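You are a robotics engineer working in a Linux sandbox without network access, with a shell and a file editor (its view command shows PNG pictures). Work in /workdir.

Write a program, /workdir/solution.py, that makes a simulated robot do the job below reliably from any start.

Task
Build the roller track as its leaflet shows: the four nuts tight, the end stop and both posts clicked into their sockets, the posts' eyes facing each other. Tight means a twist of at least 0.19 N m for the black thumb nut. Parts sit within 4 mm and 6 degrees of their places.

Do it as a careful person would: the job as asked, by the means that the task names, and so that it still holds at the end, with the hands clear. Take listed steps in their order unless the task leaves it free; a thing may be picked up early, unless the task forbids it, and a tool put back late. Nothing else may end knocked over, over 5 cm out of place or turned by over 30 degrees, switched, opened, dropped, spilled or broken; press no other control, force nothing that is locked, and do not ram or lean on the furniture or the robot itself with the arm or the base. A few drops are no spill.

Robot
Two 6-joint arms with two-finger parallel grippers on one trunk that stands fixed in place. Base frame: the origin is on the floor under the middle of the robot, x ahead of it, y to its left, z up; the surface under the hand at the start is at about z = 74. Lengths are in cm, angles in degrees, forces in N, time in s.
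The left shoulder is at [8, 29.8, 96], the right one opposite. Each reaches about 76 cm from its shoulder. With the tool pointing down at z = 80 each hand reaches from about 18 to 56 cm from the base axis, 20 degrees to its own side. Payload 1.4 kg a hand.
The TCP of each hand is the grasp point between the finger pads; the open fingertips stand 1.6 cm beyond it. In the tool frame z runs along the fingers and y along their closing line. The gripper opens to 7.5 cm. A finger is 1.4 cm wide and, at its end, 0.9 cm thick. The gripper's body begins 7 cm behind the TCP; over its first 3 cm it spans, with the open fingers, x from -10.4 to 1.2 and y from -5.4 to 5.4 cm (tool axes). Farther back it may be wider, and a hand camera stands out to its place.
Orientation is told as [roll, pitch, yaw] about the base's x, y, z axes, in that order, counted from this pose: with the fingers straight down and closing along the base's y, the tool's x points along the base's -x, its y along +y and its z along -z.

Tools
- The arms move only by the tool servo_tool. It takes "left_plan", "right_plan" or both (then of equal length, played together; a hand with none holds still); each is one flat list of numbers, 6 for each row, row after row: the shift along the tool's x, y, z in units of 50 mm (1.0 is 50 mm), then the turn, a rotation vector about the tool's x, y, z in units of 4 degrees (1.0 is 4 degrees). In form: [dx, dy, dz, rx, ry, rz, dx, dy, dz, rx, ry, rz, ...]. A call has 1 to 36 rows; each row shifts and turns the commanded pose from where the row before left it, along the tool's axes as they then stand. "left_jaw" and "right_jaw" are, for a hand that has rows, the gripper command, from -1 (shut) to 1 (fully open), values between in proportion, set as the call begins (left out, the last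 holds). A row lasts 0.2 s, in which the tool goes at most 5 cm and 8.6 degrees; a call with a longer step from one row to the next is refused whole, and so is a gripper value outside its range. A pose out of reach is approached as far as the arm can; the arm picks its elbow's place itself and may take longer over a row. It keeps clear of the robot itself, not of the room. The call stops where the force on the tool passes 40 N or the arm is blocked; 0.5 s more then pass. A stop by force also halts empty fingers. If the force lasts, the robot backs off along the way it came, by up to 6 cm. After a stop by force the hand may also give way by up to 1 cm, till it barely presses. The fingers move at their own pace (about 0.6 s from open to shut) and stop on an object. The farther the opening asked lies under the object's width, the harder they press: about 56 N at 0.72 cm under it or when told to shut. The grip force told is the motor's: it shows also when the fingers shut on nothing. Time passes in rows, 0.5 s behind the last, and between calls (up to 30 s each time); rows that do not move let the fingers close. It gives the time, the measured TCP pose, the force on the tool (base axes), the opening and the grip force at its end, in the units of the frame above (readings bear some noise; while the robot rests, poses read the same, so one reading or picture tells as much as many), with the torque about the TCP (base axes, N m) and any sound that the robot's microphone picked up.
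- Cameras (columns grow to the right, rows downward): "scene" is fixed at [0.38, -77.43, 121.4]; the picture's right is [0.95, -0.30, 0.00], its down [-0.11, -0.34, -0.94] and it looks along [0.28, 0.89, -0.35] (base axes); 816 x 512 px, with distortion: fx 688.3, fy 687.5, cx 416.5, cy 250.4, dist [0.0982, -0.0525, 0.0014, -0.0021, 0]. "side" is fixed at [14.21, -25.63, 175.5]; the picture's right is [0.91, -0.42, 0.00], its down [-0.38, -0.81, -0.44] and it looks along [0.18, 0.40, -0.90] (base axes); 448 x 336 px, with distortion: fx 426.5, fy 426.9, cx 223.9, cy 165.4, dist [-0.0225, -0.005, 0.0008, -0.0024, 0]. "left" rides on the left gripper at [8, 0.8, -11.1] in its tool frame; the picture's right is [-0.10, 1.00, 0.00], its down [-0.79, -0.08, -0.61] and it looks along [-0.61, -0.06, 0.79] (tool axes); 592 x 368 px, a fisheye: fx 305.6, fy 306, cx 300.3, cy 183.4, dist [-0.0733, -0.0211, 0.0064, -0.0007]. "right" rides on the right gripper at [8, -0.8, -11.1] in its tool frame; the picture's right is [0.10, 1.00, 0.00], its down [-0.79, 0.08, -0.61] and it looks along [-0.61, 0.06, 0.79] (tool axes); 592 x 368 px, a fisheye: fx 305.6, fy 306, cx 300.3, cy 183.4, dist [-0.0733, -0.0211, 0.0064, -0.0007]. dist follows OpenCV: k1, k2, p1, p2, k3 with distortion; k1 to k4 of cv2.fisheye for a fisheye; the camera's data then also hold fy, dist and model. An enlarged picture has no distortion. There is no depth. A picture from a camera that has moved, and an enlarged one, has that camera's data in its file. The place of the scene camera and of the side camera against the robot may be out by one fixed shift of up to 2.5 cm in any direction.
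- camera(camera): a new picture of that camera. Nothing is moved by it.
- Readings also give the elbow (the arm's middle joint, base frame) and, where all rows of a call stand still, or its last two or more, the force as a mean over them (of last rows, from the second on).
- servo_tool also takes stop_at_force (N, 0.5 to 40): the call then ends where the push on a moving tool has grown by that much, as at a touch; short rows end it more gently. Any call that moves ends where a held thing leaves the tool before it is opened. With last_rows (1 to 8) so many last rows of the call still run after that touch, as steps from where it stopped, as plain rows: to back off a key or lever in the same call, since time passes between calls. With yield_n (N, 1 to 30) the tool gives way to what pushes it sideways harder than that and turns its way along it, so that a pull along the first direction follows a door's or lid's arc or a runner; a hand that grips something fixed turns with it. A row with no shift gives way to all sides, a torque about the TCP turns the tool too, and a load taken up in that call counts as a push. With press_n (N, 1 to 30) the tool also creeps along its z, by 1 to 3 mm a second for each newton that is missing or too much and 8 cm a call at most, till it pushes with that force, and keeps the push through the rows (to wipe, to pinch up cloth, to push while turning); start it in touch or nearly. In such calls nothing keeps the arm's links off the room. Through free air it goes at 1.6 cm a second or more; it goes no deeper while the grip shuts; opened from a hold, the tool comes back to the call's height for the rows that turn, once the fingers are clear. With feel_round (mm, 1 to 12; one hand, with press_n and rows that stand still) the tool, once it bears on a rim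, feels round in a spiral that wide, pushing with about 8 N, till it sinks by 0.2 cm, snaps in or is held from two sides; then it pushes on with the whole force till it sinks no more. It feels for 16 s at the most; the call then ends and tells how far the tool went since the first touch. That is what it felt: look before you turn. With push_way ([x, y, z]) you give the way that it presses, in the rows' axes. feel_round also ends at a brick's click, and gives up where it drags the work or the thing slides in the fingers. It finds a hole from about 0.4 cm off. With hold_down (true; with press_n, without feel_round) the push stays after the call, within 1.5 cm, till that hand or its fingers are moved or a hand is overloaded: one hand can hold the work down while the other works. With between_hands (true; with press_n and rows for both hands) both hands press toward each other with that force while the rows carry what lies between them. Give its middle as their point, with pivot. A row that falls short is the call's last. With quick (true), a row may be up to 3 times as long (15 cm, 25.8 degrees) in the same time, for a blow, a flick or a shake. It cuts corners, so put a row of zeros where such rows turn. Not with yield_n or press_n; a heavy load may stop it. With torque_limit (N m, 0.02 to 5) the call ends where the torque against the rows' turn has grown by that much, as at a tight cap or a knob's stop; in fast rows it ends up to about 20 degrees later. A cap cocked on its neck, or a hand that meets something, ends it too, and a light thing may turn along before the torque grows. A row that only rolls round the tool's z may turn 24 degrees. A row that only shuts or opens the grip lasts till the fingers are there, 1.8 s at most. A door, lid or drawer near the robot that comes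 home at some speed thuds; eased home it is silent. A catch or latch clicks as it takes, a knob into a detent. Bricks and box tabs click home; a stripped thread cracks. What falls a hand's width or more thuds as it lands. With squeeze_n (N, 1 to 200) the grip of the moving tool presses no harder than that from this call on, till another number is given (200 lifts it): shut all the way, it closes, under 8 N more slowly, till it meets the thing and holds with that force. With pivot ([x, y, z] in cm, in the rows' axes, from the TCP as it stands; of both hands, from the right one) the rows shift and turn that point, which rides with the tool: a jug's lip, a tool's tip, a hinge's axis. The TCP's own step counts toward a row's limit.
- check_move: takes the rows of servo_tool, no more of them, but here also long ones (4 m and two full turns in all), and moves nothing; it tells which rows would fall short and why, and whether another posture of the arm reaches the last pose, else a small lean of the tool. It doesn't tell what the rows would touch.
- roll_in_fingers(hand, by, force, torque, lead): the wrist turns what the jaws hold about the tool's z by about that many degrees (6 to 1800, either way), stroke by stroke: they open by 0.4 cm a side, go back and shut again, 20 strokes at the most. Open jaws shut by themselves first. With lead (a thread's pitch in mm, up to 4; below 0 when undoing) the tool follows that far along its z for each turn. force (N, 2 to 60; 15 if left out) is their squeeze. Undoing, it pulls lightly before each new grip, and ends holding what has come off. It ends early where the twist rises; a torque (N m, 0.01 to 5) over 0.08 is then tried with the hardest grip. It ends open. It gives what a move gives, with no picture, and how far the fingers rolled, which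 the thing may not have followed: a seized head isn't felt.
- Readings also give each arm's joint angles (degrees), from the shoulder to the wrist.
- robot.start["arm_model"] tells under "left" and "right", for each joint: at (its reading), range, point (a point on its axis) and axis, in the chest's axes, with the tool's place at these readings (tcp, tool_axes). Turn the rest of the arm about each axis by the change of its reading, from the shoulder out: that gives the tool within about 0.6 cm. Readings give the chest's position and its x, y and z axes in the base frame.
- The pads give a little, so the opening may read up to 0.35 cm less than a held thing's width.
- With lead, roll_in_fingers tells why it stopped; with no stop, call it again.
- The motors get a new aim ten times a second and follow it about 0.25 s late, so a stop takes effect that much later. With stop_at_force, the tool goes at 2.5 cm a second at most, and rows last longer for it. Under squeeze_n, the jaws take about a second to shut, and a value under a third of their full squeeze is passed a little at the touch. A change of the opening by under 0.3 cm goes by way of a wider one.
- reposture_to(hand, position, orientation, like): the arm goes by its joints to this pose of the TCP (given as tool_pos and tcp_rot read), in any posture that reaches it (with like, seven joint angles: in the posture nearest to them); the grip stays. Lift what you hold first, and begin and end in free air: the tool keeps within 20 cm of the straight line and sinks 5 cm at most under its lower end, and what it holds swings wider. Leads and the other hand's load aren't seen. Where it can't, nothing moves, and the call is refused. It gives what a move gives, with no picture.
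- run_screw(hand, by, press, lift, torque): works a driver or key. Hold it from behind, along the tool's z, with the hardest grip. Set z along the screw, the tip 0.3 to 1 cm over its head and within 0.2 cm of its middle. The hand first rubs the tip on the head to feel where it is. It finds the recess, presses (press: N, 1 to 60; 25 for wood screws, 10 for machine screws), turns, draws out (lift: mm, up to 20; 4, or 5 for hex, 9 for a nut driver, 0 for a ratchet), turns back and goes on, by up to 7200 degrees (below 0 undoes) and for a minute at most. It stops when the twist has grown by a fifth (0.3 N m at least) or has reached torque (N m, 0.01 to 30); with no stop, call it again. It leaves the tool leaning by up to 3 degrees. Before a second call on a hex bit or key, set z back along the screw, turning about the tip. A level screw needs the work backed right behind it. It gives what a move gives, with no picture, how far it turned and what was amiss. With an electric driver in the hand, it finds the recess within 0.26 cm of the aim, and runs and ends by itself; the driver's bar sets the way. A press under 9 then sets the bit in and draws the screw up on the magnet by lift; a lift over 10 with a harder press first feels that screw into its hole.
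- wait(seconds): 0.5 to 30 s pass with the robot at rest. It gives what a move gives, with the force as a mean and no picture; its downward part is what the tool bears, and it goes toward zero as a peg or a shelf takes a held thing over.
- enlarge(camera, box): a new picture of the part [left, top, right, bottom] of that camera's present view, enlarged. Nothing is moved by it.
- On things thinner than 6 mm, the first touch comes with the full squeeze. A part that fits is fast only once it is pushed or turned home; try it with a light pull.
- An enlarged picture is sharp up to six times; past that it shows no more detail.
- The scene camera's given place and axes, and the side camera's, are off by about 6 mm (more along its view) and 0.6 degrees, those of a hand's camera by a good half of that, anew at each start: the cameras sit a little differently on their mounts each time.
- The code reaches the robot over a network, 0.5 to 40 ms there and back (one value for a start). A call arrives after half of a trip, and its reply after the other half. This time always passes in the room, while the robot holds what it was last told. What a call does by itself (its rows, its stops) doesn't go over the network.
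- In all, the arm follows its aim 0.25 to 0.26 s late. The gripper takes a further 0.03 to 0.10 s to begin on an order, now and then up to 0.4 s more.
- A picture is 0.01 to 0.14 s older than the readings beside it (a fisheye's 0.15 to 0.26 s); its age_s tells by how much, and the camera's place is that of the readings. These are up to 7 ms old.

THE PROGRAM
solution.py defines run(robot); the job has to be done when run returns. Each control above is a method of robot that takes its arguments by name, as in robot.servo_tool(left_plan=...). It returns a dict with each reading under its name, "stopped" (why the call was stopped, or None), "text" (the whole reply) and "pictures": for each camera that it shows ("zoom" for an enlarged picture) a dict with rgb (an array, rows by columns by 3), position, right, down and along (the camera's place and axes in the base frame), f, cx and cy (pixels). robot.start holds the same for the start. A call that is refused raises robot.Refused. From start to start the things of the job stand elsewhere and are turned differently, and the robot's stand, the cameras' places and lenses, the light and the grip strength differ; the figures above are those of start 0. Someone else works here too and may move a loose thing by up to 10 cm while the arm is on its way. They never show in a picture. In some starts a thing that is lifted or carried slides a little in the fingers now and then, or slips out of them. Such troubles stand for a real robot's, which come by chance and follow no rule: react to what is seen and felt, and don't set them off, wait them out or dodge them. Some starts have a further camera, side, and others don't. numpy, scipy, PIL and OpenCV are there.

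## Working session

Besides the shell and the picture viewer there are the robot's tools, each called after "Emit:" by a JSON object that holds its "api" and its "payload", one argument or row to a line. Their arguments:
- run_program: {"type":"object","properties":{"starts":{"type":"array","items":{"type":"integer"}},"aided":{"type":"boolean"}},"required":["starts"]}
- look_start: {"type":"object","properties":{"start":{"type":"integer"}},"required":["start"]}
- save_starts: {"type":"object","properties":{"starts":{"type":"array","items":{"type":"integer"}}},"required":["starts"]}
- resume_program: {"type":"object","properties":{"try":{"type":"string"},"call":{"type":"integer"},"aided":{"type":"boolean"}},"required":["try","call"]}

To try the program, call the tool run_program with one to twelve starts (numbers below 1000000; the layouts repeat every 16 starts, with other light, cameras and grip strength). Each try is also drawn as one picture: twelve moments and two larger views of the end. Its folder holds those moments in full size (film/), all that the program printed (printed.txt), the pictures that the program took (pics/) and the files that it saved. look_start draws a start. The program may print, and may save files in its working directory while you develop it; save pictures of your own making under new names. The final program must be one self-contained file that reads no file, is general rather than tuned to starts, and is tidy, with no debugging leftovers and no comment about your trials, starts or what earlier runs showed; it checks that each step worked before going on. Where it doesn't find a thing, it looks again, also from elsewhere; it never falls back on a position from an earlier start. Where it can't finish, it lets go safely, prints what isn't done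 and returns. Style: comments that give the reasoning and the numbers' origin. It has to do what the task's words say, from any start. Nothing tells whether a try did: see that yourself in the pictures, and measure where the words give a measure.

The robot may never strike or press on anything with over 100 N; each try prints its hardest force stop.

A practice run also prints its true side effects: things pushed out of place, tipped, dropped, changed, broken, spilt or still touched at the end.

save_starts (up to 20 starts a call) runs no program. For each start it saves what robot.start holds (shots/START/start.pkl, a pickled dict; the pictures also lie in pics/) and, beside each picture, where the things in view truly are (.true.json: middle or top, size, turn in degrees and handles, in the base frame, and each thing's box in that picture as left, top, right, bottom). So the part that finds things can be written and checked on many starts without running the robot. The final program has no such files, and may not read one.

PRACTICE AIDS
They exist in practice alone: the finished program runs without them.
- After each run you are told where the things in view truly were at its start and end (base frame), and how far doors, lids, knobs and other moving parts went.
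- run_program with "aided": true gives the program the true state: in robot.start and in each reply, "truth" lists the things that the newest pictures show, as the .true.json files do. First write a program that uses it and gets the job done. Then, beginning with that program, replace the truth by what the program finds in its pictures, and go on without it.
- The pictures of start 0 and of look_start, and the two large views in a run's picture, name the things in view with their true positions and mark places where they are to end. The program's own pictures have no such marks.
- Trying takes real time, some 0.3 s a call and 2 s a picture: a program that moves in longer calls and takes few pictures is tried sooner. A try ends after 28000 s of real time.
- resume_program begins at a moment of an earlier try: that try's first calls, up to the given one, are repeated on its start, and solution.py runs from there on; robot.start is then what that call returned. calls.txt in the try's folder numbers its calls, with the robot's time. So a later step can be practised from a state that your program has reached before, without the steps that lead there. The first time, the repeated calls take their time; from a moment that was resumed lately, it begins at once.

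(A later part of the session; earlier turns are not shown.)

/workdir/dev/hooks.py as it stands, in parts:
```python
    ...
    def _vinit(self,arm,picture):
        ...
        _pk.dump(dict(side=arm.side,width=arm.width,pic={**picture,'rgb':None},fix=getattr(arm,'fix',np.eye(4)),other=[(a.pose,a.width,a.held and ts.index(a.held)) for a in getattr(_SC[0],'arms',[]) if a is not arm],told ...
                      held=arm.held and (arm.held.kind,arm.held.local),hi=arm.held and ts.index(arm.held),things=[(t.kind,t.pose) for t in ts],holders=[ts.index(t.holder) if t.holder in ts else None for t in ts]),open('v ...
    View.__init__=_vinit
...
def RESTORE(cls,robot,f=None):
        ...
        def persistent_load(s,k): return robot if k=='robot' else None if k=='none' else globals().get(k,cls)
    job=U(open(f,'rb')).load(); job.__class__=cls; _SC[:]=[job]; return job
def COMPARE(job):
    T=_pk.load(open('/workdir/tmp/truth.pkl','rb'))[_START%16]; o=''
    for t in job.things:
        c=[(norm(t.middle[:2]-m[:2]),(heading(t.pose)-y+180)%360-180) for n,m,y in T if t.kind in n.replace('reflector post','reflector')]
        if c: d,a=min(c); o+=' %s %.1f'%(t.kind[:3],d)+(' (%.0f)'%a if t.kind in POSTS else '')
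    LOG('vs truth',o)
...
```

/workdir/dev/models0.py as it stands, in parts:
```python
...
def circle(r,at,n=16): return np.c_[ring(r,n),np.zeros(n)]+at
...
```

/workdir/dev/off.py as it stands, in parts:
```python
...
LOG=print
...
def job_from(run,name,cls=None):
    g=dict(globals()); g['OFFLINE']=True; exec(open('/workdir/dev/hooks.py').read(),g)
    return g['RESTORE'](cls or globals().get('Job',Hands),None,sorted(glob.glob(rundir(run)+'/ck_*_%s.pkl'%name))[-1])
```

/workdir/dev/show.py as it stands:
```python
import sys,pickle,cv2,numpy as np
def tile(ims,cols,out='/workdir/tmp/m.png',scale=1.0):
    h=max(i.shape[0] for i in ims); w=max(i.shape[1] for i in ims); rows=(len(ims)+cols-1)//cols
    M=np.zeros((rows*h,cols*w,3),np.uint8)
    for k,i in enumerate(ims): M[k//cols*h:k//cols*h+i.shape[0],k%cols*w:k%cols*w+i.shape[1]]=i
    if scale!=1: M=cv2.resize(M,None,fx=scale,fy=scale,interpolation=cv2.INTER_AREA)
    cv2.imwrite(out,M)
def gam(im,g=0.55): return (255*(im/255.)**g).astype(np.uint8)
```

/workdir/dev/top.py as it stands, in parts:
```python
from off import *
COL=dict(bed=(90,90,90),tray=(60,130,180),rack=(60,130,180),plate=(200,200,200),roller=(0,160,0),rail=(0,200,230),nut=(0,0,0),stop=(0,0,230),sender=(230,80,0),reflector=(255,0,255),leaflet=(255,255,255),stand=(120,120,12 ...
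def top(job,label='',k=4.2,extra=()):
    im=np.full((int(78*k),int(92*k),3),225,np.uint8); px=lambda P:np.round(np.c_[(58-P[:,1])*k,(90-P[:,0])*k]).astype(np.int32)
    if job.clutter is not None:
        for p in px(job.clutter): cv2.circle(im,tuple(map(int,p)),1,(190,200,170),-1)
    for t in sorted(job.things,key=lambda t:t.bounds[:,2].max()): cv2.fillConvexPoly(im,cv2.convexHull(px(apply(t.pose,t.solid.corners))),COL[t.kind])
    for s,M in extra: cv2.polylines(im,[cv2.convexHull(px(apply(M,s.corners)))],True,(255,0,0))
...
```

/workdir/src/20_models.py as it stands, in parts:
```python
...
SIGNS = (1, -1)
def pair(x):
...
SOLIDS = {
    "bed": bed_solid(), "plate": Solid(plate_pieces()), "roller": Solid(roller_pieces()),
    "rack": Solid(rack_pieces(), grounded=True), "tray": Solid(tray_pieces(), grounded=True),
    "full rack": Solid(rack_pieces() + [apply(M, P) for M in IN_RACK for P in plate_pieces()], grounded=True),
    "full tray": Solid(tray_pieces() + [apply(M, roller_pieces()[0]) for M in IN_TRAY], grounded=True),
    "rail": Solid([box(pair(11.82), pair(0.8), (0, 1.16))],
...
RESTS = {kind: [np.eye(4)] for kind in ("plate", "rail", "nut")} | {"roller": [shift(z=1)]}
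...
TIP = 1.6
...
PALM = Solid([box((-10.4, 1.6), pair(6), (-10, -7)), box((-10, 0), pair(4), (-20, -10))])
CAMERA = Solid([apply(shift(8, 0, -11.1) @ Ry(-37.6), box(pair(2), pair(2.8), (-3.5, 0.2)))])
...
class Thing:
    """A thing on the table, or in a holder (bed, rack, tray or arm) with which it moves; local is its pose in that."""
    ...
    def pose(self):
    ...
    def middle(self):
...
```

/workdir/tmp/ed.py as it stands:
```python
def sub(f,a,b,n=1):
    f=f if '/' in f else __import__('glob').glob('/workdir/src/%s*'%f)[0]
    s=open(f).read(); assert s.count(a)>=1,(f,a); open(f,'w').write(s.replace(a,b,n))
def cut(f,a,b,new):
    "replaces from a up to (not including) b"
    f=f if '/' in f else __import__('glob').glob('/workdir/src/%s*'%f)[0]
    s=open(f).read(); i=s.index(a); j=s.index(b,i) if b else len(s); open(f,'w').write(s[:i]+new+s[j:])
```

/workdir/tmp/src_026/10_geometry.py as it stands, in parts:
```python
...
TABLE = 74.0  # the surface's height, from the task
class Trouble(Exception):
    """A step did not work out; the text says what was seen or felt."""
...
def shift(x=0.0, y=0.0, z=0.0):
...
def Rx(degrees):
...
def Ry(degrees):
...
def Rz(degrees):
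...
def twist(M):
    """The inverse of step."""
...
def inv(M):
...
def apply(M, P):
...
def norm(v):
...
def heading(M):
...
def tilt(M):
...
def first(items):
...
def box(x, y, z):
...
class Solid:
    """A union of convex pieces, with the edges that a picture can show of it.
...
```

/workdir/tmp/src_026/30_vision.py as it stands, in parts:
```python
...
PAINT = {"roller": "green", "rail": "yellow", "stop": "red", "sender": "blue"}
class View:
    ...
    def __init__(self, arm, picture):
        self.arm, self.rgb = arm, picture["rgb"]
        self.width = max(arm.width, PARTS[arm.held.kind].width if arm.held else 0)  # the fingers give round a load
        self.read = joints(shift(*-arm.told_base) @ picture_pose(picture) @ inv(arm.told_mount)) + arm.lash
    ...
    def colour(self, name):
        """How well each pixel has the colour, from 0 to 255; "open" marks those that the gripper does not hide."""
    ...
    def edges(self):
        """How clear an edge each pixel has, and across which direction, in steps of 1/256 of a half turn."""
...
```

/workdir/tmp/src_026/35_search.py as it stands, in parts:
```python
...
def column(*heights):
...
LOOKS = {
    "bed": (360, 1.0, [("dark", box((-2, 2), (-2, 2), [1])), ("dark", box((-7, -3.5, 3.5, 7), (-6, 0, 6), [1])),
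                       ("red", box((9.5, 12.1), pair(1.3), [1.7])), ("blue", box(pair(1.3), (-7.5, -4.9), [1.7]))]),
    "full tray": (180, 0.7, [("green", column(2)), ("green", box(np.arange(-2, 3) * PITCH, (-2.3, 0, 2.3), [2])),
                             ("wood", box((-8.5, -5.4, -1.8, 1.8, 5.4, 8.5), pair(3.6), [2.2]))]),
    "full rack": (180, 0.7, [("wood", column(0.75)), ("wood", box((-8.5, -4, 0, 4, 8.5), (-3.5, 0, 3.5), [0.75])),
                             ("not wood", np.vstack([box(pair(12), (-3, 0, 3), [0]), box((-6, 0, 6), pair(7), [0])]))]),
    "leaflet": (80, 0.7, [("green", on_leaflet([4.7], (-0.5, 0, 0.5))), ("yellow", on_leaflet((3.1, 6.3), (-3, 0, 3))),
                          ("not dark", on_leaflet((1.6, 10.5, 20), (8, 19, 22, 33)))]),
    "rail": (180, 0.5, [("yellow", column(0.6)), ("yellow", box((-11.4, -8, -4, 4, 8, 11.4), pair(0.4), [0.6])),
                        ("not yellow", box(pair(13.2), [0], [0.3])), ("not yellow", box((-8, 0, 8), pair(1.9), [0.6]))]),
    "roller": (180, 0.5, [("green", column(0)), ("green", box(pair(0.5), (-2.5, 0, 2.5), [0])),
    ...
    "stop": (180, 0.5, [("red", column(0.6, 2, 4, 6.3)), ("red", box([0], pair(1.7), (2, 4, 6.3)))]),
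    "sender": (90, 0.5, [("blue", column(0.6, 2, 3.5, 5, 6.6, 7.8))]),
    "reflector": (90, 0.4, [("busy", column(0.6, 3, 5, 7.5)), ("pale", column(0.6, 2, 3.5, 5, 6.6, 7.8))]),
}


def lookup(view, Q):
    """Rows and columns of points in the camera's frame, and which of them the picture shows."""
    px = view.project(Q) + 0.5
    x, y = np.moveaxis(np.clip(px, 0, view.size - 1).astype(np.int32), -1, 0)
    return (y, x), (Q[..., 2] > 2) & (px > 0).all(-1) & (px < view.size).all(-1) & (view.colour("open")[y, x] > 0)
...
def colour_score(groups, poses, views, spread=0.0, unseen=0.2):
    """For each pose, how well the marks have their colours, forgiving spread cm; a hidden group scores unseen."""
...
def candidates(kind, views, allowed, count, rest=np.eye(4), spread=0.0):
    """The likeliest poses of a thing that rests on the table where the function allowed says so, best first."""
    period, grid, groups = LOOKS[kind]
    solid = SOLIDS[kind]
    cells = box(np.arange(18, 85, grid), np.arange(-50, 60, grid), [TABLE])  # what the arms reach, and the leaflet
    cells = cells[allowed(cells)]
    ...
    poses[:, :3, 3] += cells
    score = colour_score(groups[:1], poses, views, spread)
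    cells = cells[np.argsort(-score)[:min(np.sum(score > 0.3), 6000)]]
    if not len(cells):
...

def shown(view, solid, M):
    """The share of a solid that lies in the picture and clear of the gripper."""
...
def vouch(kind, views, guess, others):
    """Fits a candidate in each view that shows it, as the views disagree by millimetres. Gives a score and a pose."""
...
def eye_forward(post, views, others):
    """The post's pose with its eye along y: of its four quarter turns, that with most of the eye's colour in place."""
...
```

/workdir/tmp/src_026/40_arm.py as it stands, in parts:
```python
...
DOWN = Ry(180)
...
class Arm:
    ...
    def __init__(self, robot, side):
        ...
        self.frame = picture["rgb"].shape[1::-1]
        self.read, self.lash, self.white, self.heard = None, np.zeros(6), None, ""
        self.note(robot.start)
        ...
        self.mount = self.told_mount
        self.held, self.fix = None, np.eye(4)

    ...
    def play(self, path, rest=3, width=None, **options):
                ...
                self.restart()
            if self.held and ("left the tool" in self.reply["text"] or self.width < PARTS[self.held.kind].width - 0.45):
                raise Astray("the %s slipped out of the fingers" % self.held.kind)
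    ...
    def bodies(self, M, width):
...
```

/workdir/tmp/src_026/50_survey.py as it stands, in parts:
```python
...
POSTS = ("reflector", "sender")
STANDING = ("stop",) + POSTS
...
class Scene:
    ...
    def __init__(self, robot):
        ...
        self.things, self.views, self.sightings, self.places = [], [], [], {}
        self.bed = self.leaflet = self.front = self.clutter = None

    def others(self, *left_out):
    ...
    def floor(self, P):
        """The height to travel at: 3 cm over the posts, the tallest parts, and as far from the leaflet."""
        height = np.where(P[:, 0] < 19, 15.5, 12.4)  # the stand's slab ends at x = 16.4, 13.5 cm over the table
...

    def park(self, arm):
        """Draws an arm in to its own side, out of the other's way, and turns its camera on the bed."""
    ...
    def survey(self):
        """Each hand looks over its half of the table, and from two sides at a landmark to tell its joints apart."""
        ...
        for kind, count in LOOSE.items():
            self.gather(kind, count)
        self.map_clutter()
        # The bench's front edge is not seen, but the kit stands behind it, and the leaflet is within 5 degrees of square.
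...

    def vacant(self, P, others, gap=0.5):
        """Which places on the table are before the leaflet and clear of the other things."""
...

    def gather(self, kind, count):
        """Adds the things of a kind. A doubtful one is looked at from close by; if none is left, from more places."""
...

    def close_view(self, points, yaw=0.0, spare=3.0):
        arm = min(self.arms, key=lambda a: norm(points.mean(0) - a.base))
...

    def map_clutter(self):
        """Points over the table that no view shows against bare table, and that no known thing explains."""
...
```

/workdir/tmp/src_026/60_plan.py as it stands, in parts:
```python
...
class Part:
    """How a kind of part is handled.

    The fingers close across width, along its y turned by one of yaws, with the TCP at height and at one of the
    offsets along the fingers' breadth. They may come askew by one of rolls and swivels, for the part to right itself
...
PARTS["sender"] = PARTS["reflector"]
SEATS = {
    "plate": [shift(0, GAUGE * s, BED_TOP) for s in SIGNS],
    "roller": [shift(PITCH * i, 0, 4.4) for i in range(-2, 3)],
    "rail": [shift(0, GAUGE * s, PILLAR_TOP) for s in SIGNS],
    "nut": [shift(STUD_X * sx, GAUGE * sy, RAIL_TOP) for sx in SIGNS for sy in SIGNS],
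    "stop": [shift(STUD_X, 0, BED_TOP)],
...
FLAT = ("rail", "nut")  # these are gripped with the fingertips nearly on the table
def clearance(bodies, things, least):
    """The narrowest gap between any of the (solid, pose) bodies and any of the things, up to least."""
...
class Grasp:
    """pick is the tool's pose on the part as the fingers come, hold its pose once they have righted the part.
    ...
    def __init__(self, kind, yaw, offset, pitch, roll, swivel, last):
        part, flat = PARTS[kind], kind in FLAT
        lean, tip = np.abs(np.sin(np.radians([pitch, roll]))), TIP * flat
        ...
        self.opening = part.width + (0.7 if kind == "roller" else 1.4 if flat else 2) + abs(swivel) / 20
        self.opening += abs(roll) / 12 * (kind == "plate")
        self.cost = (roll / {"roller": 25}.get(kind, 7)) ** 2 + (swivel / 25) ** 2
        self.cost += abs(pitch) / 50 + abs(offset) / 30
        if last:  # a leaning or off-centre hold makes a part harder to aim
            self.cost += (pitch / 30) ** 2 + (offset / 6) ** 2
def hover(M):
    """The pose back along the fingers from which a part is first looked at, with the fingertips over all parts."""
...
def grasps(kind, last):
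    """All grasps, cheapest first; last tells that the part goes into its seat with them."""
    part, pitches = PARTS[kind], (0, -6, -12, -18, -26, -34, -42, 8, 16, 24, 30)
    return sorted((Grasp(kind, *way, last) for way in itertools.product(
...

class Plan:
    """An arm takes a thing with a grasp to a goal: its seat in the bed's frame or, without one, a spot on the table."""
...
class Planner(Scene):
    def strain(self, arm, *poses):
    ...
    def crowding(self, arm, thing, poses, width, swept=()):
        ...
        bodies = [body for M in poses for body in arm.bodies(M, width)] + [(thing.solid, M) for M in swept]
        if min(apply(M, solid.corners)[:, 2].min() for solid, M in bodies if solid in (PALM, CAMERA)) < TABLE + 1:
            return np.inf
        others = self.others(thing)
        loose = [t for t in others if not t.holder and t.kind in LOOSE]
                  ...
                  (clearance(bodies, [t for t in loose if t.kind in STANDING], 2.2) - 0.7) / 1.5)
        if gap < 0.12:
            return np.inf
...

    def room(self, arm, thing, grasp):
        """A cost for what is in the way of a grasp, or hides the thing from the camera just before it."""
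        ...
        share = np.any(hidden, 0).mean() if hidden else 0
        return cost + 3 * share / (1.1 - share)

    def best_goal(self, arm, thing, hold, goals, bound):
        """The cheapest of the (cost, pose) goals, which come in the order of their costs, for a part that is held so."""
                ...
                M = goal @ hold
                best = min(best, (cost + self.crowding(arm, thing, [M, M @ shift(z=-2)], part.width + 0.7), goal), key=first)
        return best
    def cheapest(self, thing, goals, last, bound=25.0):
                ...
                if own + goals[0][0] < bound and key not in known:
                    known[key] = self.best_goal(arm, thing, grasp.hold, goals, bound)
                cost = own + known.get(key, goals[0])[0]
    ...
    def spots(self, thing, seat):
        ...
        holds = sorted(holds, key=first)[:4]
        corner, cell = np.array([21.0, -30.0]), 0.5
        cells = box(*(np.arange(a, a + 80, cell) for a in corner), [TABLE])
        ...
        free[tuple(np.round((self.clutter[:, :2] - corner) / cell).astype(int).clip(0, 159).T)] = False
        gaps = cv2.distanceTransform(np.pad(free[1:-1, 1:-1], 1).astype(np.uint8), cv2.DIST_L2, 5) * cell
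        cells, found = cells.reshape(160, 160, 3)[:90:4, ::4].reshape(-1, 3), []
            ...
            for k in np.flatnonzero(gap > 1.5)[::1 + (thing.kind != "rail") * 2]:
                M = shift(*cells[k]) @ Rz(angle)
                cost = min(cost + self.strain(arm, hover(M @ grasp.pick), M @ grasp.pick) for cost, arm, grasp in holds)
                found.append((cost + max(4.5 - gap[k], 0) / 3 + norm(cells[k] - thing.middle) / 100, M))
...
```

```bash
cd /workdir; PYTHONPATH=tmp python3 - <<'E'
from ed import *
sub('30','''max(arm.width, PARTS[arm.held.kind].width if arm.held else 0)''','''max(arm.width, arm.span if arm.held else 0)''')
sub('40','''self.width < PARTS[self.held.kind].width - 0.45)''','''self.width < self.span - 0.45)''')
sub('40','''        self.held, self.fix = None, np.eye(4)''','''        self.held, self.span, self.fix = None, 0.0, np.eye(4)''')
sub('40','''self.read, self.lash, self.white, self.heard = None, np.zeros(6), None, ""''','''self.read, self.lash, self.white, self.heard = None, np.zeros(6), None, ""''')
# ---- search
sub('35','''    "leaflet": (80''','''    "tray": (180, 0.7, [("wood", column(0.45)), ("wood", box((-8.5, -5.4, -1.8, 1.8, 5.4, 8.5), pair(3.6), [2.2]))]),
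    "leaflet": (80''')
sub('35','''    "rail": (180, 0.5, [("yellow", column(0.6)), ("yellow", box((-11.4, -8, -4, 4, 8, 11.4), pair(0.4), [0.6])),
                        ("not yellow", box(pair(13.2), [0], [0.3])), ("not yellow", box((-8, 0, 8), pair(1.9), [0.6]))]),''',
'''    "plate": (180, 0.5, [("busy", column(4)), ("pale", box((-9, -5.4, -1.8, 1.8, 5.4, 9), [0], (2, 4.4)))]),
    "rail": (180, 0.5, [("yellow", column(0.6)), ("yellow", box((-11.4, -8, -4, 4, 8, 11.4), pair(0.4), [0.6])),
                        ("not yellow", box((-14.5, -12.9, 12.9, 14.5), [0], [0.5])),
                        ("not yellow", box((-8, 0, 8), pair(1.9), [0.6]))]),''')
sub('35','''(0.6, 2, 3.5, 5, 6.6, 7.8))]),
}
''','''(0.6, 2, 3.5, 5, 6.6, 7.8))]),
}
LOOKS["rack"] = LOOKS["full rack"]


def least_score(kind):
    """Half the score of a true fit. A roller's is low, as its round ends show few edges."""
    return 0.25 if kind == "roller" else 0.38
''')
sub('35','''    solid = SOLIDS[kind]
    cells = box''','''    solid, period = SOLIDS[kind], period if tilt(rest) < 1 else 360
    cells = box''')
sub('35','''    score = colour_score(groups[:1], poses, views, spread)
''','''    name, P = groups[0]
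    out = norm(apply(rest, P)[:, :2])
    score = colour_score([(name, P[out < out.min() + 0.6])], poses, views, spread)
''')
sub('35','''def shown(view''','''def lengthwise(rail, views):
    """How far a rail's colour lies along its length from where it is thought to be, which its long edges cannot tell."""
    steps = np.arange(-12, 12.1, 0.5)
    scores = colour_score(LOOKS["rail"][2][1:3], np.array([rail.pose @ shift(x) for x in steps]), views, unseen=0.8)
    best = np.argmax(scores - abs(steps) / 100)
    LOG("lengthwise", steps[best], scores[best], scores[24]) if steps[best] else 0
    return steps[best] if scores[best] > max(0.6, 1.3 * scores[steps == 0][0]) else 0


def shown(view''')
# ---- scene
sub('50','''        self.bed = self.leaflet = self.front = self.clutter = None''','''        self.bed = self.leaflet = self.area = None
        self.missed = []  # the tool's poses in grasps that failed''')
cut('50','''        """The height to travel at''','''    def park(''','''        """The height to travel at: 3 cm over the posts, the tallest parts, and as far from the leaflet and the panel."""
        height = np.where(P[:, 0] < 19, 15.5, 12.4)  # the stand's slab ends at x = 16.4, 13.5 cm over the table
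        for thing in self.things:
            if thing.kind in ("leaflet", "panel"):
                x, y, _ = apply(inv(thing.pose), P).T
                over = np.minimum((x + 5.5) * np.sqrt(3), 30) * (abs(y - 13.7) < 25)
                height = np.maximum(height, over if thing.kind == "leaflet" else 16 * (x > -19) * (y > -1))
        return TABLE + height

''')
cut('50','''        self.map_clutter()''','''    def vacant(''','''        self.mark_off(self.unexplained())
        self.views, self.sightings = [], []

''')
cut('50','''    def gather(''','''    def close_view(''','''    def gather(self, kind, count, likely=(), fallen=False):
        """Finds the things of a kind; likely are poses to try first. A doubtful one is looked at from close by.

        While some are missing it looks from more places, and is a little less choosy each time.
        """
        more = [(x, y, yaw) for yaw in (0, 60) for x, y in itertools.product((52, 30), (-8, 18, -30, 42))]
        found, rejected, least = [], [], least_score(kind) + 0.02
        while True:
            known, guesses = self.things + found, list(likely)
            for rest in RESTS[kind] if fallen else RESTS[kind][:1]:
                guesses += candidates(kind, self.views, lambda P: self.vacant(P, known + [t for _, t in rejected]),
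                                      count + 5, rest, 0.15)
                for lift in (1, 2) if fallen and kind in PAINT else ():  # on top of something
                    guesses += candidates(kind, self.views, lambda P: self.vacant(P, [t for t in known if t.kind == kind]),
                                          2, shift(z=lift) @ rest, 0.15)
            ranked = sorted((vouch(kind, self.views, M, known) for M in guesses), key=lambda scored: -scored[0])
            LOG(kind, [(round(float(s), 2), M[:3, 3].round(1)) for s, M in ranked[:count + 2]])
            for score, M in ranked:
                thing = Thing(kind, M)
                if len(found) < count and score > least / 2 and self.apart(thing, found):
                    if score < least or kind in POSTS:
                        score, thing.local = self.look_closer(kind, M)
                    if score < least:
                        rejected.append((score, thing))
                    else:
                        found.append(thing)
            for score, thing in sorted(rejected, key=lambda scored: -scored[0]):
                if len(found) < count and score >= least and self.apart(thing, found):
                    found.append(thing)
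            if len(found) == count:
                for post in found if kind in POSTS else ():
                    post.local = eye_forward(post, self.views, self.things)
                return found
            if not more:
                raise Trouble("not found: " + kind)
            least *= 0.92
            for x, y, yaw in (more.pop(0), more.pop(0)):
                self.views.append(self.close_view(np.array([[x, y, TABLE]]), yaw, 15))

    def apart(self, thing, found):
        """Whether a thing is not one that is known already."""
        same = [t for t in self.things + found if t.kind == thing.kind and abs(t.middle[2] - thing.middle[2]) < 3]
        return self.vacant(thing.middle[None], same)[0]

    def look_closer(self, kind, guess):
        """Scores a candidate afresh in a close view, in which it may lie a centimetre from where it was expected."""
        thing = Thing(kind, guess)
        self.views.append(self.close_view(thing.bounds))
        rest = shift(*-thing.middle[:2], -TABLE) @ guess
        poses = [guess] + candidates(kind, self.views[-1:], lambda P: norm((P - thing.middle)[:, :2]) < 2.5, 1, rest)
        turns = (0, 90, 180, 270) if kind in POSTS else (0,)
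        found = [vouch(kind, self.views[-1:], M @ Rz(a), self.things) for M in poses for a in turns]
        LOG("  close", np.array([s for s, _ in found]))
        return max(found, key=first)

''')
cut('50','''    def map_clutter(''',None,'''    def unexplained(self):
        """Points over the table that no view shows against bare table, and that no known thing explains."""
        P = box(np.arange(14, 80, 0.5), np.arange(-48, 56, 0.5), [TABLE + 1.5])
        for view in self.views:
            at, seen = lookup(view, apply(inv(view.pose), P))
            P = P[~seen | (view.colour("pale")[at] < 128)]
        return P[self.vacant(P, self.things, 1.0)]

    def mark_off(self, points):
        """Notes the kit's share of the bench, which is all that is known to be firm and free, and what is beside it.

        The neighbours' leaflets stand in line with the kit's own. Their coloured boxes show among the points; the
        grey panel does not, but it keeps 8 cm behind the tape that the kit's left end nearly touches.
        """
        frame = self.leaflet.pose if self.leaflet else shift(75, 0, TABLE)
        P = np.vstack([apply(inv(frame), thing.bounds) for thing in self.things if thing.kind not in ("stand", "leaflet")])
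        (front, right, _), (back, left, _) = P.min(0), P.max(0)
        self.area = Thing("area", frame, solid=Solid([box((front + 1.5, back + 1.5), (right - 1.5, left + 1.5), (0, 1))]))
        self.things += [Thing("panel", frame @ shift(y=left + 6)), Thing("leaflet", frame @ shift(2, right - 40))]
        corner, mask = np.array([front + 4, right - 15]), np.zeros((100, 180), np.uint8)
        cells = np.round((apply(inv(frame), points)[:, :2] - corner) / 0.5).astype(int)
        mask[tuple(cells[((cells >= 0) & (cells < mask.shape)).all(1)].T)] = 1
        for operation in (cv2.MORPH_CLOSE, cv2.MORPH_OPEN):  # closes the gaps of lettering, then drops specks and lines
            mask = cv2.morphologyEx(mask, operation, np.ones((5, 5), np.uint8))
        for y, x, wide, long, _ in cv2.connectedComponentsWithStats(mask)[2][1:] * 0.5:
            solid = Solid([box((x - 0.5, x + long), (y - 0.5, y + wide), (0, 2.5)) + (*corner, 0)])
            if not right < solid.middle[1] < left:
                self.things.append(Thing("box", frame, solid=solid))
''')
sub('50','''            self.gather(kind, count)''','''            self.things += self.gather(kind, count)''')
# ---- planning
cut('60','''    The fingers close across width''','''SEATS = {''','''    widths gives, for each turn of the fingers' closing line from its y, how wide it is there. The TCP goes at height
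    and at one of the offsets along the fingers' breadth. They may come askew by one of rolls and swivels, for the part
    to right itself as they shut. It fits its seat in each of turns. At clear above the seat it is a centimetre over all
    that is built; it meets the seat at entry above it, and finds its way in when it is no more than play aside.
    """

    def __init__(self, widths, height, turns, clear, entry, play, offsets=(), rolls=(), swivels=()):
        self.widths, self.height, self.turns = widths, height, turns
        self.clear, self.entry, self.play = clear, entry, play
        self.offsets, self.rolls, self.swivels = ([0] + [a * s for a in sizes for s in SIGNS]
                                                  for sizes in (offsets, rolls, swivels))


PARTS = {  # in the leaflet's order
    "plate": Part({0: 0.6}, 3.9, (0, 180), 7.8, 4.6, 0.2, (1.8, 5.4), (5, 10, 15)),
    "roller": Part({90: 2.0}, 0.7, (0, 180), 3.9, 2.05, 0.2, (1,), (5, 10, 15, 20)),
    "rail": Part({0: 1.6}, 1.8, (0, 180), 3.6, 2.2, 0.12, (3, 6, 9.5), (4, 8, 12)),
    "nut": Part(dict.fromkeys(range(0, 180, 20), 2.4), 1.95, range(0, 360, 20), 2.6, 1.0, 0.18),
    "stop": Part({90: 0.96, 0: 4.4}, 7.0, (0, 180), 8.2, 0.8, 0.13, (), (5, 10), (15, 30, 45)),
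    "reflector": Part({0: 1.94, 90: 1.94}, 7.9, (0,), 7.0, 0.8, 0.13, (), (5,), (15, 30)),
}
PARTS["sender"] = PARTS["reflector"]
''')
cut('60','''        part, flat = PARTS[kind], kind in FLAT''','''        self.opening += abs(roll)''','''        part, flat, steep = PARTS[kind], kind in FLAT, abs(pitch) > 45
        self.width, lean = part.widths[yaw % 180], np.abs(np.sin(np.radians([pitch, roll])))
        # A leaning fingertip must be higher by what its corner dips. A steep one ends at the part's axis, so that it
        # also serves for a toppled part. A post's head reaches out toward its eye.
        tip = TIP * flat + (TIP - 0.1) * steep
        height = part.height + flat * (0.6 * lean[0] - TIP) - 0.8 * steep
        at = shift(y=0.2 * (kind in POSTS)) @ Rz(yaw) @ shift(offset, 0, height)
        hand = Ry(pitch) @ shift(z=tip) @ DOWN
        slot = shift(z=(0.7 - part.height) * (kind == "plate"))  # a plate can only tilt about the rack's slot
        self.pick = shift(z=flat * lean[1] * (self.width / 2 + 0.6)) @ at @ Rz(swivel) @ slot @ Rx(roll) @ inv(slot) @ hand
        self.hold, self.roll, self.swivel = at @ hand, roll, swivel
        self.opening = self.width + (0.7 if kind == "roller" else 1.4 if flat else 2) + abs(swivel) / 20
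''')
sub('60','''        self.cost += abs(pitch) / 50 + abs(offset) / 30
''','''        self.cost += abs(pitch) / 50 + abs(offset) / 30 + steep + (self.width > 3)
''')
cut('60','''    part, pitches = PARTS[kind], (0, -6''','''class Plan:''','''    part, pitches = PARTS[kind], (0, -6, -12, -18, -26, -34, -42, 8, 16, 24, 30) + (-50, -58, -66, 48, 56) * (kind in STANDING)
    ways = [(yaw + half, offset, pitch, roll, swivel) for (yaw, width), half, offset, pitch, roll, swivel in itertools.product(
        part.widths.items(), (0, 180), part.offsets, pitches, part.rolls, part.swivels) if width < 3 or not (roll or swivel)]
    return sorted((Grasp(kind, *way, last) for way in ways), key=lambda grasp: grasp.cost)


''')
cut('60','''        if min(apply(M, solid.corners)''','''        others = self.others(thing)''','''        # The fingers may touch the table, whose height is known to some 0.4 cm.
        if any(apply(M, solid.corners)[:, 2].min() < TABLE + (1 if solid in (PALM, CAMERA) else -0.4) for solid, M in bodies):
            return np.inf
''')
cut('60','''        if gap < 0.12:''','''    def room(''','''        return 4 * (1 - gap) ** 2 if gap > 0.12 else np.inf

''')
sub('60','''        return cost + 3 * share / (1.1 - share)''','''        again = sum(norm(twist(inv(F) @ M) / (1.5, 1.5, 1.5, 10, 10, 10)) < 1 for F in self.missed)
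        return cost + 3 * share / (1.1 - share) + 2 * again''')
sub('60','''    def best_goal(self, arm, thing, hold, goals, bound):''','''    def best_goal(self, arm, thing, hold, width, goals, bound):''')
sub('60','''[M, M @ shift(z=-2)], part.width + 0.7)''','''[M, M @ shift(z=-2)], width + 0.7)''')
sub('60','''self.best_goal(arm, thing, grasp.hold, goals, bound)''','''self.best_goal(arm, thing, grasp.hold, grasp.width, goals, bound)''',2)
cut('60','''        corner, cell = np.array([21.0, -30.0]), 0.5''','''        gaps = cv2.dist''','''        corner, cell, rest = np.array([21.0, -36.0]), 0.5, RESTS[thing.kind][0]
        cells = box(*(np.arange(a, a + 80, cell) for a in corner), [TABLE])
        free = (self.vacant(cells, self.others(thing), 0) & ~self.vacant(cells, [self.area], 0)).reshape(160, 160)
''')
sub('60','''                M = shift(*cells[k]) @ Rz(angle)
''','''                M = shift(*cells[k]) @ Rz(angle) @ rest
''')
sub('dev/hooks.py','''job.__class__=cls; _SC[:]=[job]; return job''','''job.__class__=cls; _SC[:]=[job]
    if not hasattr(job,'area'):
        for t in job.things: t.solid=SOLIDS[t.kind]
        for a in job.arms: a.span=0; a.fix=np.eye(4)
        job.missed=[]; job.mark_off(job.clutter)
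    return job''')
sub('dev/hooks.py','''things=[(t.kind,t.pose) for t in ts],''','''things=[(t.kind if t.kind!='box' else 'nut',t.pose) for t in ts],''')
sub('dev/top.py','''    if job.clutter is not None:
        for p in px(job.clutter): cv2.circle(im,tuple(map(int,p)),1,(190,200,170),-1)
''','''    cv2.fillConvexPoly(im,cv2.convexHull(px(job.area.bounds)),(215,235,215))
''')
sub('dev/top.py','''stand=(120,120,120))''','''stand=(120,120,120),panel=(180,180,180),box=(200,160,0))''')
E
cat > dev/p1.py <<'E'
from off import *
def layout(L):
    f=[f for f in sorted(glob.glob('/workdir/runs/*/ck_*survey.pkl')) if int(f.split('/')[-2].split('start')[1])%16==L%16][-1]
    return job_from(f.split('/')[-2],'survey')
def pitch(g): return np.degrees(np.arctan2(g.hold[2,0],-g.hold[2,2]))
if __name__=='__main__':
 for L in map(int,sys.argv[1:]):
  job=layout(L); o=''; t0=time.time()
  for kind in PARTS:
    o+=' '+kind[:3].upper()
    for seat in SEATS[kind]:
      for i in range(5):
        ts=sorted([t for t in job.things if t.kind==kind and t.holder is not job.bed],key=lambda t:norm(t.middle-job.arms[0].base))
        p=job.plan(ts,seat)
        if not p: o+=' NONE'+str(ts[0].middle[:2].round()); break
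        g=p.grasp; H=g.hold
        o+=' %s%.1f'%(p.arm.side[0],p.cost)+('(o%.0f p%.0f r%d s%d)'%(abs(H[0,3]),pitch(g),g.roll,g.swivel) if p.cost>2.5 else '')
        if p.seat is not None:
            p.thing.local,p.thing.holder=p.seat,job.bed
            if kind=='nut':
                a,P=job.stroke(p.thing,p.arm); o+='/%s%d'%(a.side[0],len(P)) if len(P)<24 else ''
            break
        p.thing.local=p.goal; o+='>[%.0f,%.0f]'%tuple(p.goal[:2,3])
  print(L,'%.0fs'%(time.time()-t0),o,flush=True)
E
cd dev; (python3 p1.py 32 33 34 35 36 37 38 39 > ../tmp/a.txt 2>&1 &  python3 p1.py 40 41 42 43 44 45 46 47 > ../tmp/b.txt 2>&1; wait); cat ../tmp/a.txt ../tmp/b.txt
```

```text
32 64s  PLA l0.0 l0.0 ROL l1.6 l2.5(o0 p-0 r0 s0) l2.6(o0 p-0 r0 s0) l2.6(o0 p-0 r0 s0) l1.5 RAI l2.6(o0 p8 r-8 s0) r5.7(o10 p8 r0 s0)>[49,8] l2.1>[49,10] l2.1>[49,10] l2.1>[49,10] l2.1>[49,10] NUT l0.8 l0.7 l2.2 l22.6(o1 p-34 r0 s0) STO l2.6(o0 p-18 r5 s0) REF l0.4 SEN l0.4
33 23s  PLA l0.5 l4.8(o5 p16 r-10 s0) ROL l1.6 l3.2(o0 p-6 r-5 s0) l3.0(o0 p-12 r0 s0) l3.5(o0 p-12 r-5 s0) l3.5(o0 p-18 r-5 s0) RAI l12.6(o11 p-42 r12 s0) NONE[ 67. -10.] NUT l0.0 l1.8 r3.8(o0 p-18 r0 s0)>[41,10] l0.0 r0.9>[43,10] l0.0 STO r1.9>[49,4] l1.0 REF l2.1>[47,10] l0.2 SEN l1.6
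34 10s  PLA l0.0 l0.0 ROL l1.7 l2.5(o0 p-0 r5 s0) l2.6(o0 p-0 r0 s0) l2.6(o0 p-0 r0 s0) l1.5 RAI l2.1 l2.3 NUT l0.2 l0.2 l0.3 l1.5 STO l1.3 REF l0.0 SEN l0.9
35 54s  PLA l0.0 l0.4 ROL l1.3 l2.5(o0 p-0 r0 s0) l2.6(o0 p-0 r0 s0) l2.6(o0 p-0 r0 s0) l2.1 RAI l1.7 r1.2>[45,2] l0.9 NUT l1.9 l0.6 l2.8(o0 p30 r0 s0)>[41,14] l0.0 r1.0>[41,-6] l0.0 STO l1.1 REF l0.0 SEN l0.4
36 16s  PLA l1.6 l5.1(o0 p-0 r-15 s0) ROL l1.6 l2.6(o0 p-0 r0 s0) l2.7(o0 p-6 r0 s0) l3.2(o0 p-6 r-5 s0) l3.5(o0 p-6 r-5 s0) RAI l6.1(o6 p16 r-12 s0) NONE[67.  1.] NUT l0.0 l2.1 l1.3 r1.3>[35,8] l0.1 STO l1.4 REF l2.6(o0 p16 r0 s0) SEN l2.7(o0 p-34 r0 s0)
37 17s  PLA l0.5 l4.4(o5 p8 r-10 s0) ROL l1.6 l2.5(o0 p-0 r0 s0) l2.6(o0 p-6 r5 s0) l2.8(o0 p-6 r0 s0) l2.3 RAI l4.5(o4 p-34 r4 s0) NONE[68. 13.] NUT l0.0 l0.1 l0.0 r1.6>[39,16] l0.0 STO l1.0 REF r2.5>[49,14] l0.2 SEN l2.0
38 31s  PLA l0.0 l0.4 ROL l1.6 l2.6(o0 p-0 r0 s0) l2.6(o0 p-0 r0 s0) r2.7(o0 p-0 r5 s0) l3.2(o0 p-0 r5 s0) RAI l4.5(o4 p-34 r4 s0) r3.8(o1 p-34 r-4 s0) NUT l0.1 r0.6 r1.8>[45,2] l0.1 r2.5 STO r1.0 REF r0.8>[39,-4] l0.0 SEN r0.7
39 55s  PLA l0.0 l0.0 ROL l3.0(o0 p8 r0 s0) l4.3(o0 p-0 r-10 s0) l3.5(o0 p-0 r-5 s0) l3.6(o0 p-0 r0 s0) l3.1(o0 p-6 r0 s0) RAI r3.0(o4 p-26 r0 s0) r3.5(o1 p-26 r-8 s0) NUT l0.4 r0.0 l1.7 l4.0(o0 p16 r0 s0) STO l1.2 REF l1.5 SEN l0.0
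40 61s  PLA l0.0 l0.0 ROL NONE[23.  6.] NONE[23.  6.] NONE[23.  6.] NONE[23.  6.] NONE[23.  6.] RAI l0.4 l1.9 NUT l0.2 l0.1 l2.8(o1 p-42 r0 s0) r0.4>[39,-2] l0.0 STO r1.4>[39,-12] l0.9 REF l0.4 SEN l0.4
41 19s  PLA l0.0 l0.5 ROL l1.8 l3.5(o0 p-12 r-5 s0) r3.2(o0 p-6 r0 s0) r2.8(o0 p-6 r0 s0) r2.5(o0 p-6 r0 s0) RAI r3.4(o1 p-26 r-4 s0) r4.5(o0 p-18 r-12 s0) NUT r0.6 l1.3 l1.4 r2.0 STO r2.8(o0 p-6 r0 s15) REF r2.9(o0 p-34 r0 s0) SEN r0.6
42 20s  PLA l0.0 l0.5 ROL l1.6 l2.5(o0 p-0 r0 s0) l2.6(o0 p-0 r0 s0) l2.9(o0 p-6 r0 s0) r2.7(o0 p-6 r0 s0) RAI l4.7(o7 p24 r-4 s0) l7.0(o7 p24 r-12 s0) NUT l0.9 l0.0 l1.7 NONE[52. -4.] STO r0.9 REF l0.7 SEN r0.8>[45,2] l0.0
43 21s  PLA l0.4 l3.1(o0 p-6 r10 s0) ROL l1.6 l3.1(o0 p-12 r0 s0) r3.1(o0 p-0 r0 s0) r2.7(o0 p-0 r0 s0) r2.1 RAI r5.6(o7 p-26 r-8 s0) NONE[ 64. -17.] NUT r0.0 r0.2 r3.0(o0 p-26 r0 s0)>[49,8] l0.2 r3.3(o0 p-34 r0 s0) STO r1.0 REF l2.4 SEN r0.4
44 34s  PLA l0.2 l0.4 ROL l2.5 l2.5(o0 p-0 r0 s0) l3.2(o0 p-0 r-5 s0) r2.9(o0 p-0 r0 s0) r2.6(o0 p-0 r-5 s0) RAI r3.8(o7 p-26 r0 s0) r2.5(o1 p-26 r-4 s0) NUT l0.2 r1.4 r1.9>[45,12] l0.0 r2.0>[45,4] l0.3 STO r1.1 REF l1.3 SEN r1.0
45 25s  PLA l0.0 l0.0 ROL l1.6 r3.0(o0 p-0 r0 s0) r3.1(o0 p-0 r-5 s0) r2.8(o0 p-0 r0 s0) l5.4(o0 p-0 r15 s0) RAI r1.2 r2.5 NUT r0.1 r0.0 l1.3 r2.4 STO r1.1 REF r1.0>[37,-8] l0.1 SEN l2.0
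46 37s  PLA l0.5 l2.4 ROL l1.6 l2.8(o0 p-6 r0 s0) l3.0(o0 p-12 r0 s0) l3.3(o0 p-12 r0 s0) l2.9(o0 p-12 r0 s0) RAI l5.0(o7 p24 r-8 s0) l12.4(o11 p-42 r12 s0) NUT l0.7 l1.1 l3.2(o0 p-18 r0 s0) l3.6(o1 p-34 r0 s0) STO l2.1 REF l2.2 SEN l2.2>[49,2] l0.2
47 22s  PLA l0.0 l0.0 ROL l1.6 l2.5(o0 p-0 r0 s0) l2.7(o0 p-6 r0 s0) r2.6(o0 p-0 r5 s0) r2.1 RAI r4.1(o0 p-18 r0 s0) r2.2 NUT l0.0 r0.0 l2.1 r1.6>[45,4] l0.1 STO r1.0 REF l2.9(o0 p-34 r0 s0) SEN l1.6
```

```bash
cd /workdir/dev; cat > t1.py <<'E'
from p1 import *
job=layout(40)
for t,s in zip([t for t in job.things if t.kind=='plate'],SEATS['plate']): t.local,t.holder=s,job.bed
rs=[t for t in job.things if t.kind=='roller']
for t in rs[0],rs[-1]:
  print(t.middle)
  for g in grasps('roller',True):
    if g.roll or pitch(g)<0 or g.hold[0,3]**2>99: continue
    for a in job.arms:
        M=t.pose@g.pick; s=job.strain(a,M,hover(M))
        if s<9 and abs(heading(M))>90:
            b=[x for x in a.bodies(M,g.opening)]
            print(a.side,'p%.0f'%pitch(g),g.hold[:2,3].round(1),'%.1f'%s,'room %.1f'%job.room(a,t,g),{o.kind:round(clearance(b,[o],1),2) for o in job.others(t) if clearance(b,[o],1)<1},'goal %.1f'%job.best_goal(a,t,g.hold,2,job.seatings('roller',SEATS['roller'][0]),25)[0])
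E
python3 t1.py | head -40
```

```text
[21.95 -8.27 76.  ]
left p8 [0. 0.] 0.0 room inf {'tray': 0.56, 'stand': 0.14, 'roller': 0.35, 'sender': -0.26} goal inf
right p8 [0. 0.] 0.0 room inf {'tray': 0.56, 'stand': 0.14, 'roller': 0.35, 'sender': -0.26} goal inf
left p8 [-0. -1.] 0.0 room inf {'tray': 0.1, 'stand': 0.14, 'roller': 0.35, 'sender': -0.38} goal inf
right p8 [-0. -1.] 0.0 room inf {'tray': 0.1, 'stand': 0.14, 'roller': 0.35, 'sender': -0.38} goal inf
left p8 [0. 1.] 0.0 room inf {'tray': 0.56, 'stand': 0.14, 'roller': 0.35, 'sender': 0.29} goal 0.8
right p8 [0. 1.] 0.0 room inf {'tray': 0.56, 'stand': 0.14, 'roller': 0.35, 'sender': 0.29} goal inf
left p16 [0. 0.] 0.1 room inf {'tray': 0.37, 'roller': 0.34, 'sender': -0.24} goal inf
right p16 [0. 0.] 0.0 room inf {'tray': 0.37, 'roller': 0.34, 'sender': -0.24} goal inf
left p16 [-0. -1.] 0.3 room inf {'tray': -0.14, 'roller': 0.34, 'sender': -0.44} goal inf
right p16 [-0. -1.] 0.0 room inf {'tray': -0.14, 'roller': 0.34, 'sender': -0.44} goal inf
left p16 [0. 1.] 0.0 room inf {'tray': 0.52, 'roller': 0.34, 'sender': -0.11} goal inf
right p16 [0. 1.] 0.0 room inf {'tray': 0.52, 'roller': 0.34, 'sender': -0.11} goal inf
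right p24 [0. 0.] 0.0 room inf {'tray': 0.02, 'roller': 0.35, 'sender': -0.27} goal inf
right p24 [-0. -1.] 0.0 room inf {'tray': -0.41, 'roller': 0.35, 'sender': -0.46} goal inf
left p24 [0. 1.] 1.1 room inf {'tray': 0.42, 'roller': 0.35, 'sender': -0.22} goal inf
right p24 [0. 1.] 0.0 room inf {'tray': 0.42, 'roller': 0.35, 'sender': -0.22} goal inf
right p30 [0. 0.] 0.2 room inf {'tray': -0.28, 'roller': 0.35, 'sender': -0.36} goal inf
right p30 [-0. -1.] 0.3 room inf {'tray': -0.22, 'roller': 0.35, 'sender': -0.55} goal inf
right p30 [0. 1.] 0.0 room inf {'tray': 0.02, 'roller': 0.2, 'sender': -0.36} goal inf
[22.78  6.11 76.  ]
left p8 [0. 0.] 0.0 room inf {'tray': 0.56, 'stand': 0.14, 'roller': 0.35, 'reflector': -0.38} goal inf
right p8 [0. 0.] 0.0 room inf {'tray': 0.56, 'stand': 0.14, 'roller': 0.35, 'reflector': -0.38} goal inf
left p8 [-0. -1.] 0.0 room inf {'tray': 0.1, 'stand': 0.14, 'roller': 0.35, 'reflector': -0.52} goal inf
right p8 [-0. -1.] 0.0 room inf {'tray': 0.1, 'stand': 0.14, 'roller': 0.35, 'reflector': -0.52} goal inf
left p8 [0. 1.] 0.0 room inf {'tray': 0.56, 'stand': 0.14, 'roller': 0.35, 'reflector': -0.25} goal 0.8
right p8 [0. 1.] 0.0 room inf {'tray': 0.56, 'stand': 0.14, 'roller': 0.35, 'reflector': -0.25} goal inf
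left p16 [0. 0.] 0.0 room inf {'tray': 0.37, 'roller': 0.34, 'reflector': -0.42} goal inf
right p16 [0. 0.] 0.0 room inf {'tray': 0.37, 'roller': 0.34, 'reflector': -0.42} goal inf
left p16 [-0. -1.] 0.0 room inf {'tray': -0.14, 'roller': 0.34, 'reflector': -0.69} goal inf
right p16 [-0. -1.] 0.0 room inf {'tray': -0.14, 'roller': 0.34, 'reflector': -0.69} goal inf
left p16 [0. 1.] 0.0 room inf {'tray': 0.52, 'roller': 0.34, 'reflector': -0.24} goal inf
right p16 [0. 1.] 0.0 room inf {'tray': 0.52, 'roller': 0.34, 'reflector': -0.24} goal inf
left p24 [0. 0.] 0.0 room inf {'tray': 0.02, 'roller': 0.35, 'reflector': -0.39} goal inf
right p24 [0. 0.] 0.8 room inf {'tray': 0.02, 'roller': 0.35, 'reflector': -0.39} goal inf
left p24 [-0. -1.] 0.0 room inf {'tray': -0.41, 'roller': 0.35, 'reflector': -0.79} goal inf
right p24 [-0. -1.] 1.1 room inf {'tray': -0.41, 'roller': 0.35, 'reflector': -0.79} goal inf
left p24 [0. 1.] 0.0 room inf {'tray': 0.42, 'roller': 0.35, 'reflector': -0.23} goal inf
right p24 [0. 1.] 0.6 room inf {'tray': 0.42, 'roller': 0.35, 'reflector': -0.23} goal inf
left p30 [0. 0.] 0.3 room inf {'tray': -0.28, 'roller': 0.35, 'reflector': -0.53} goal inf
```

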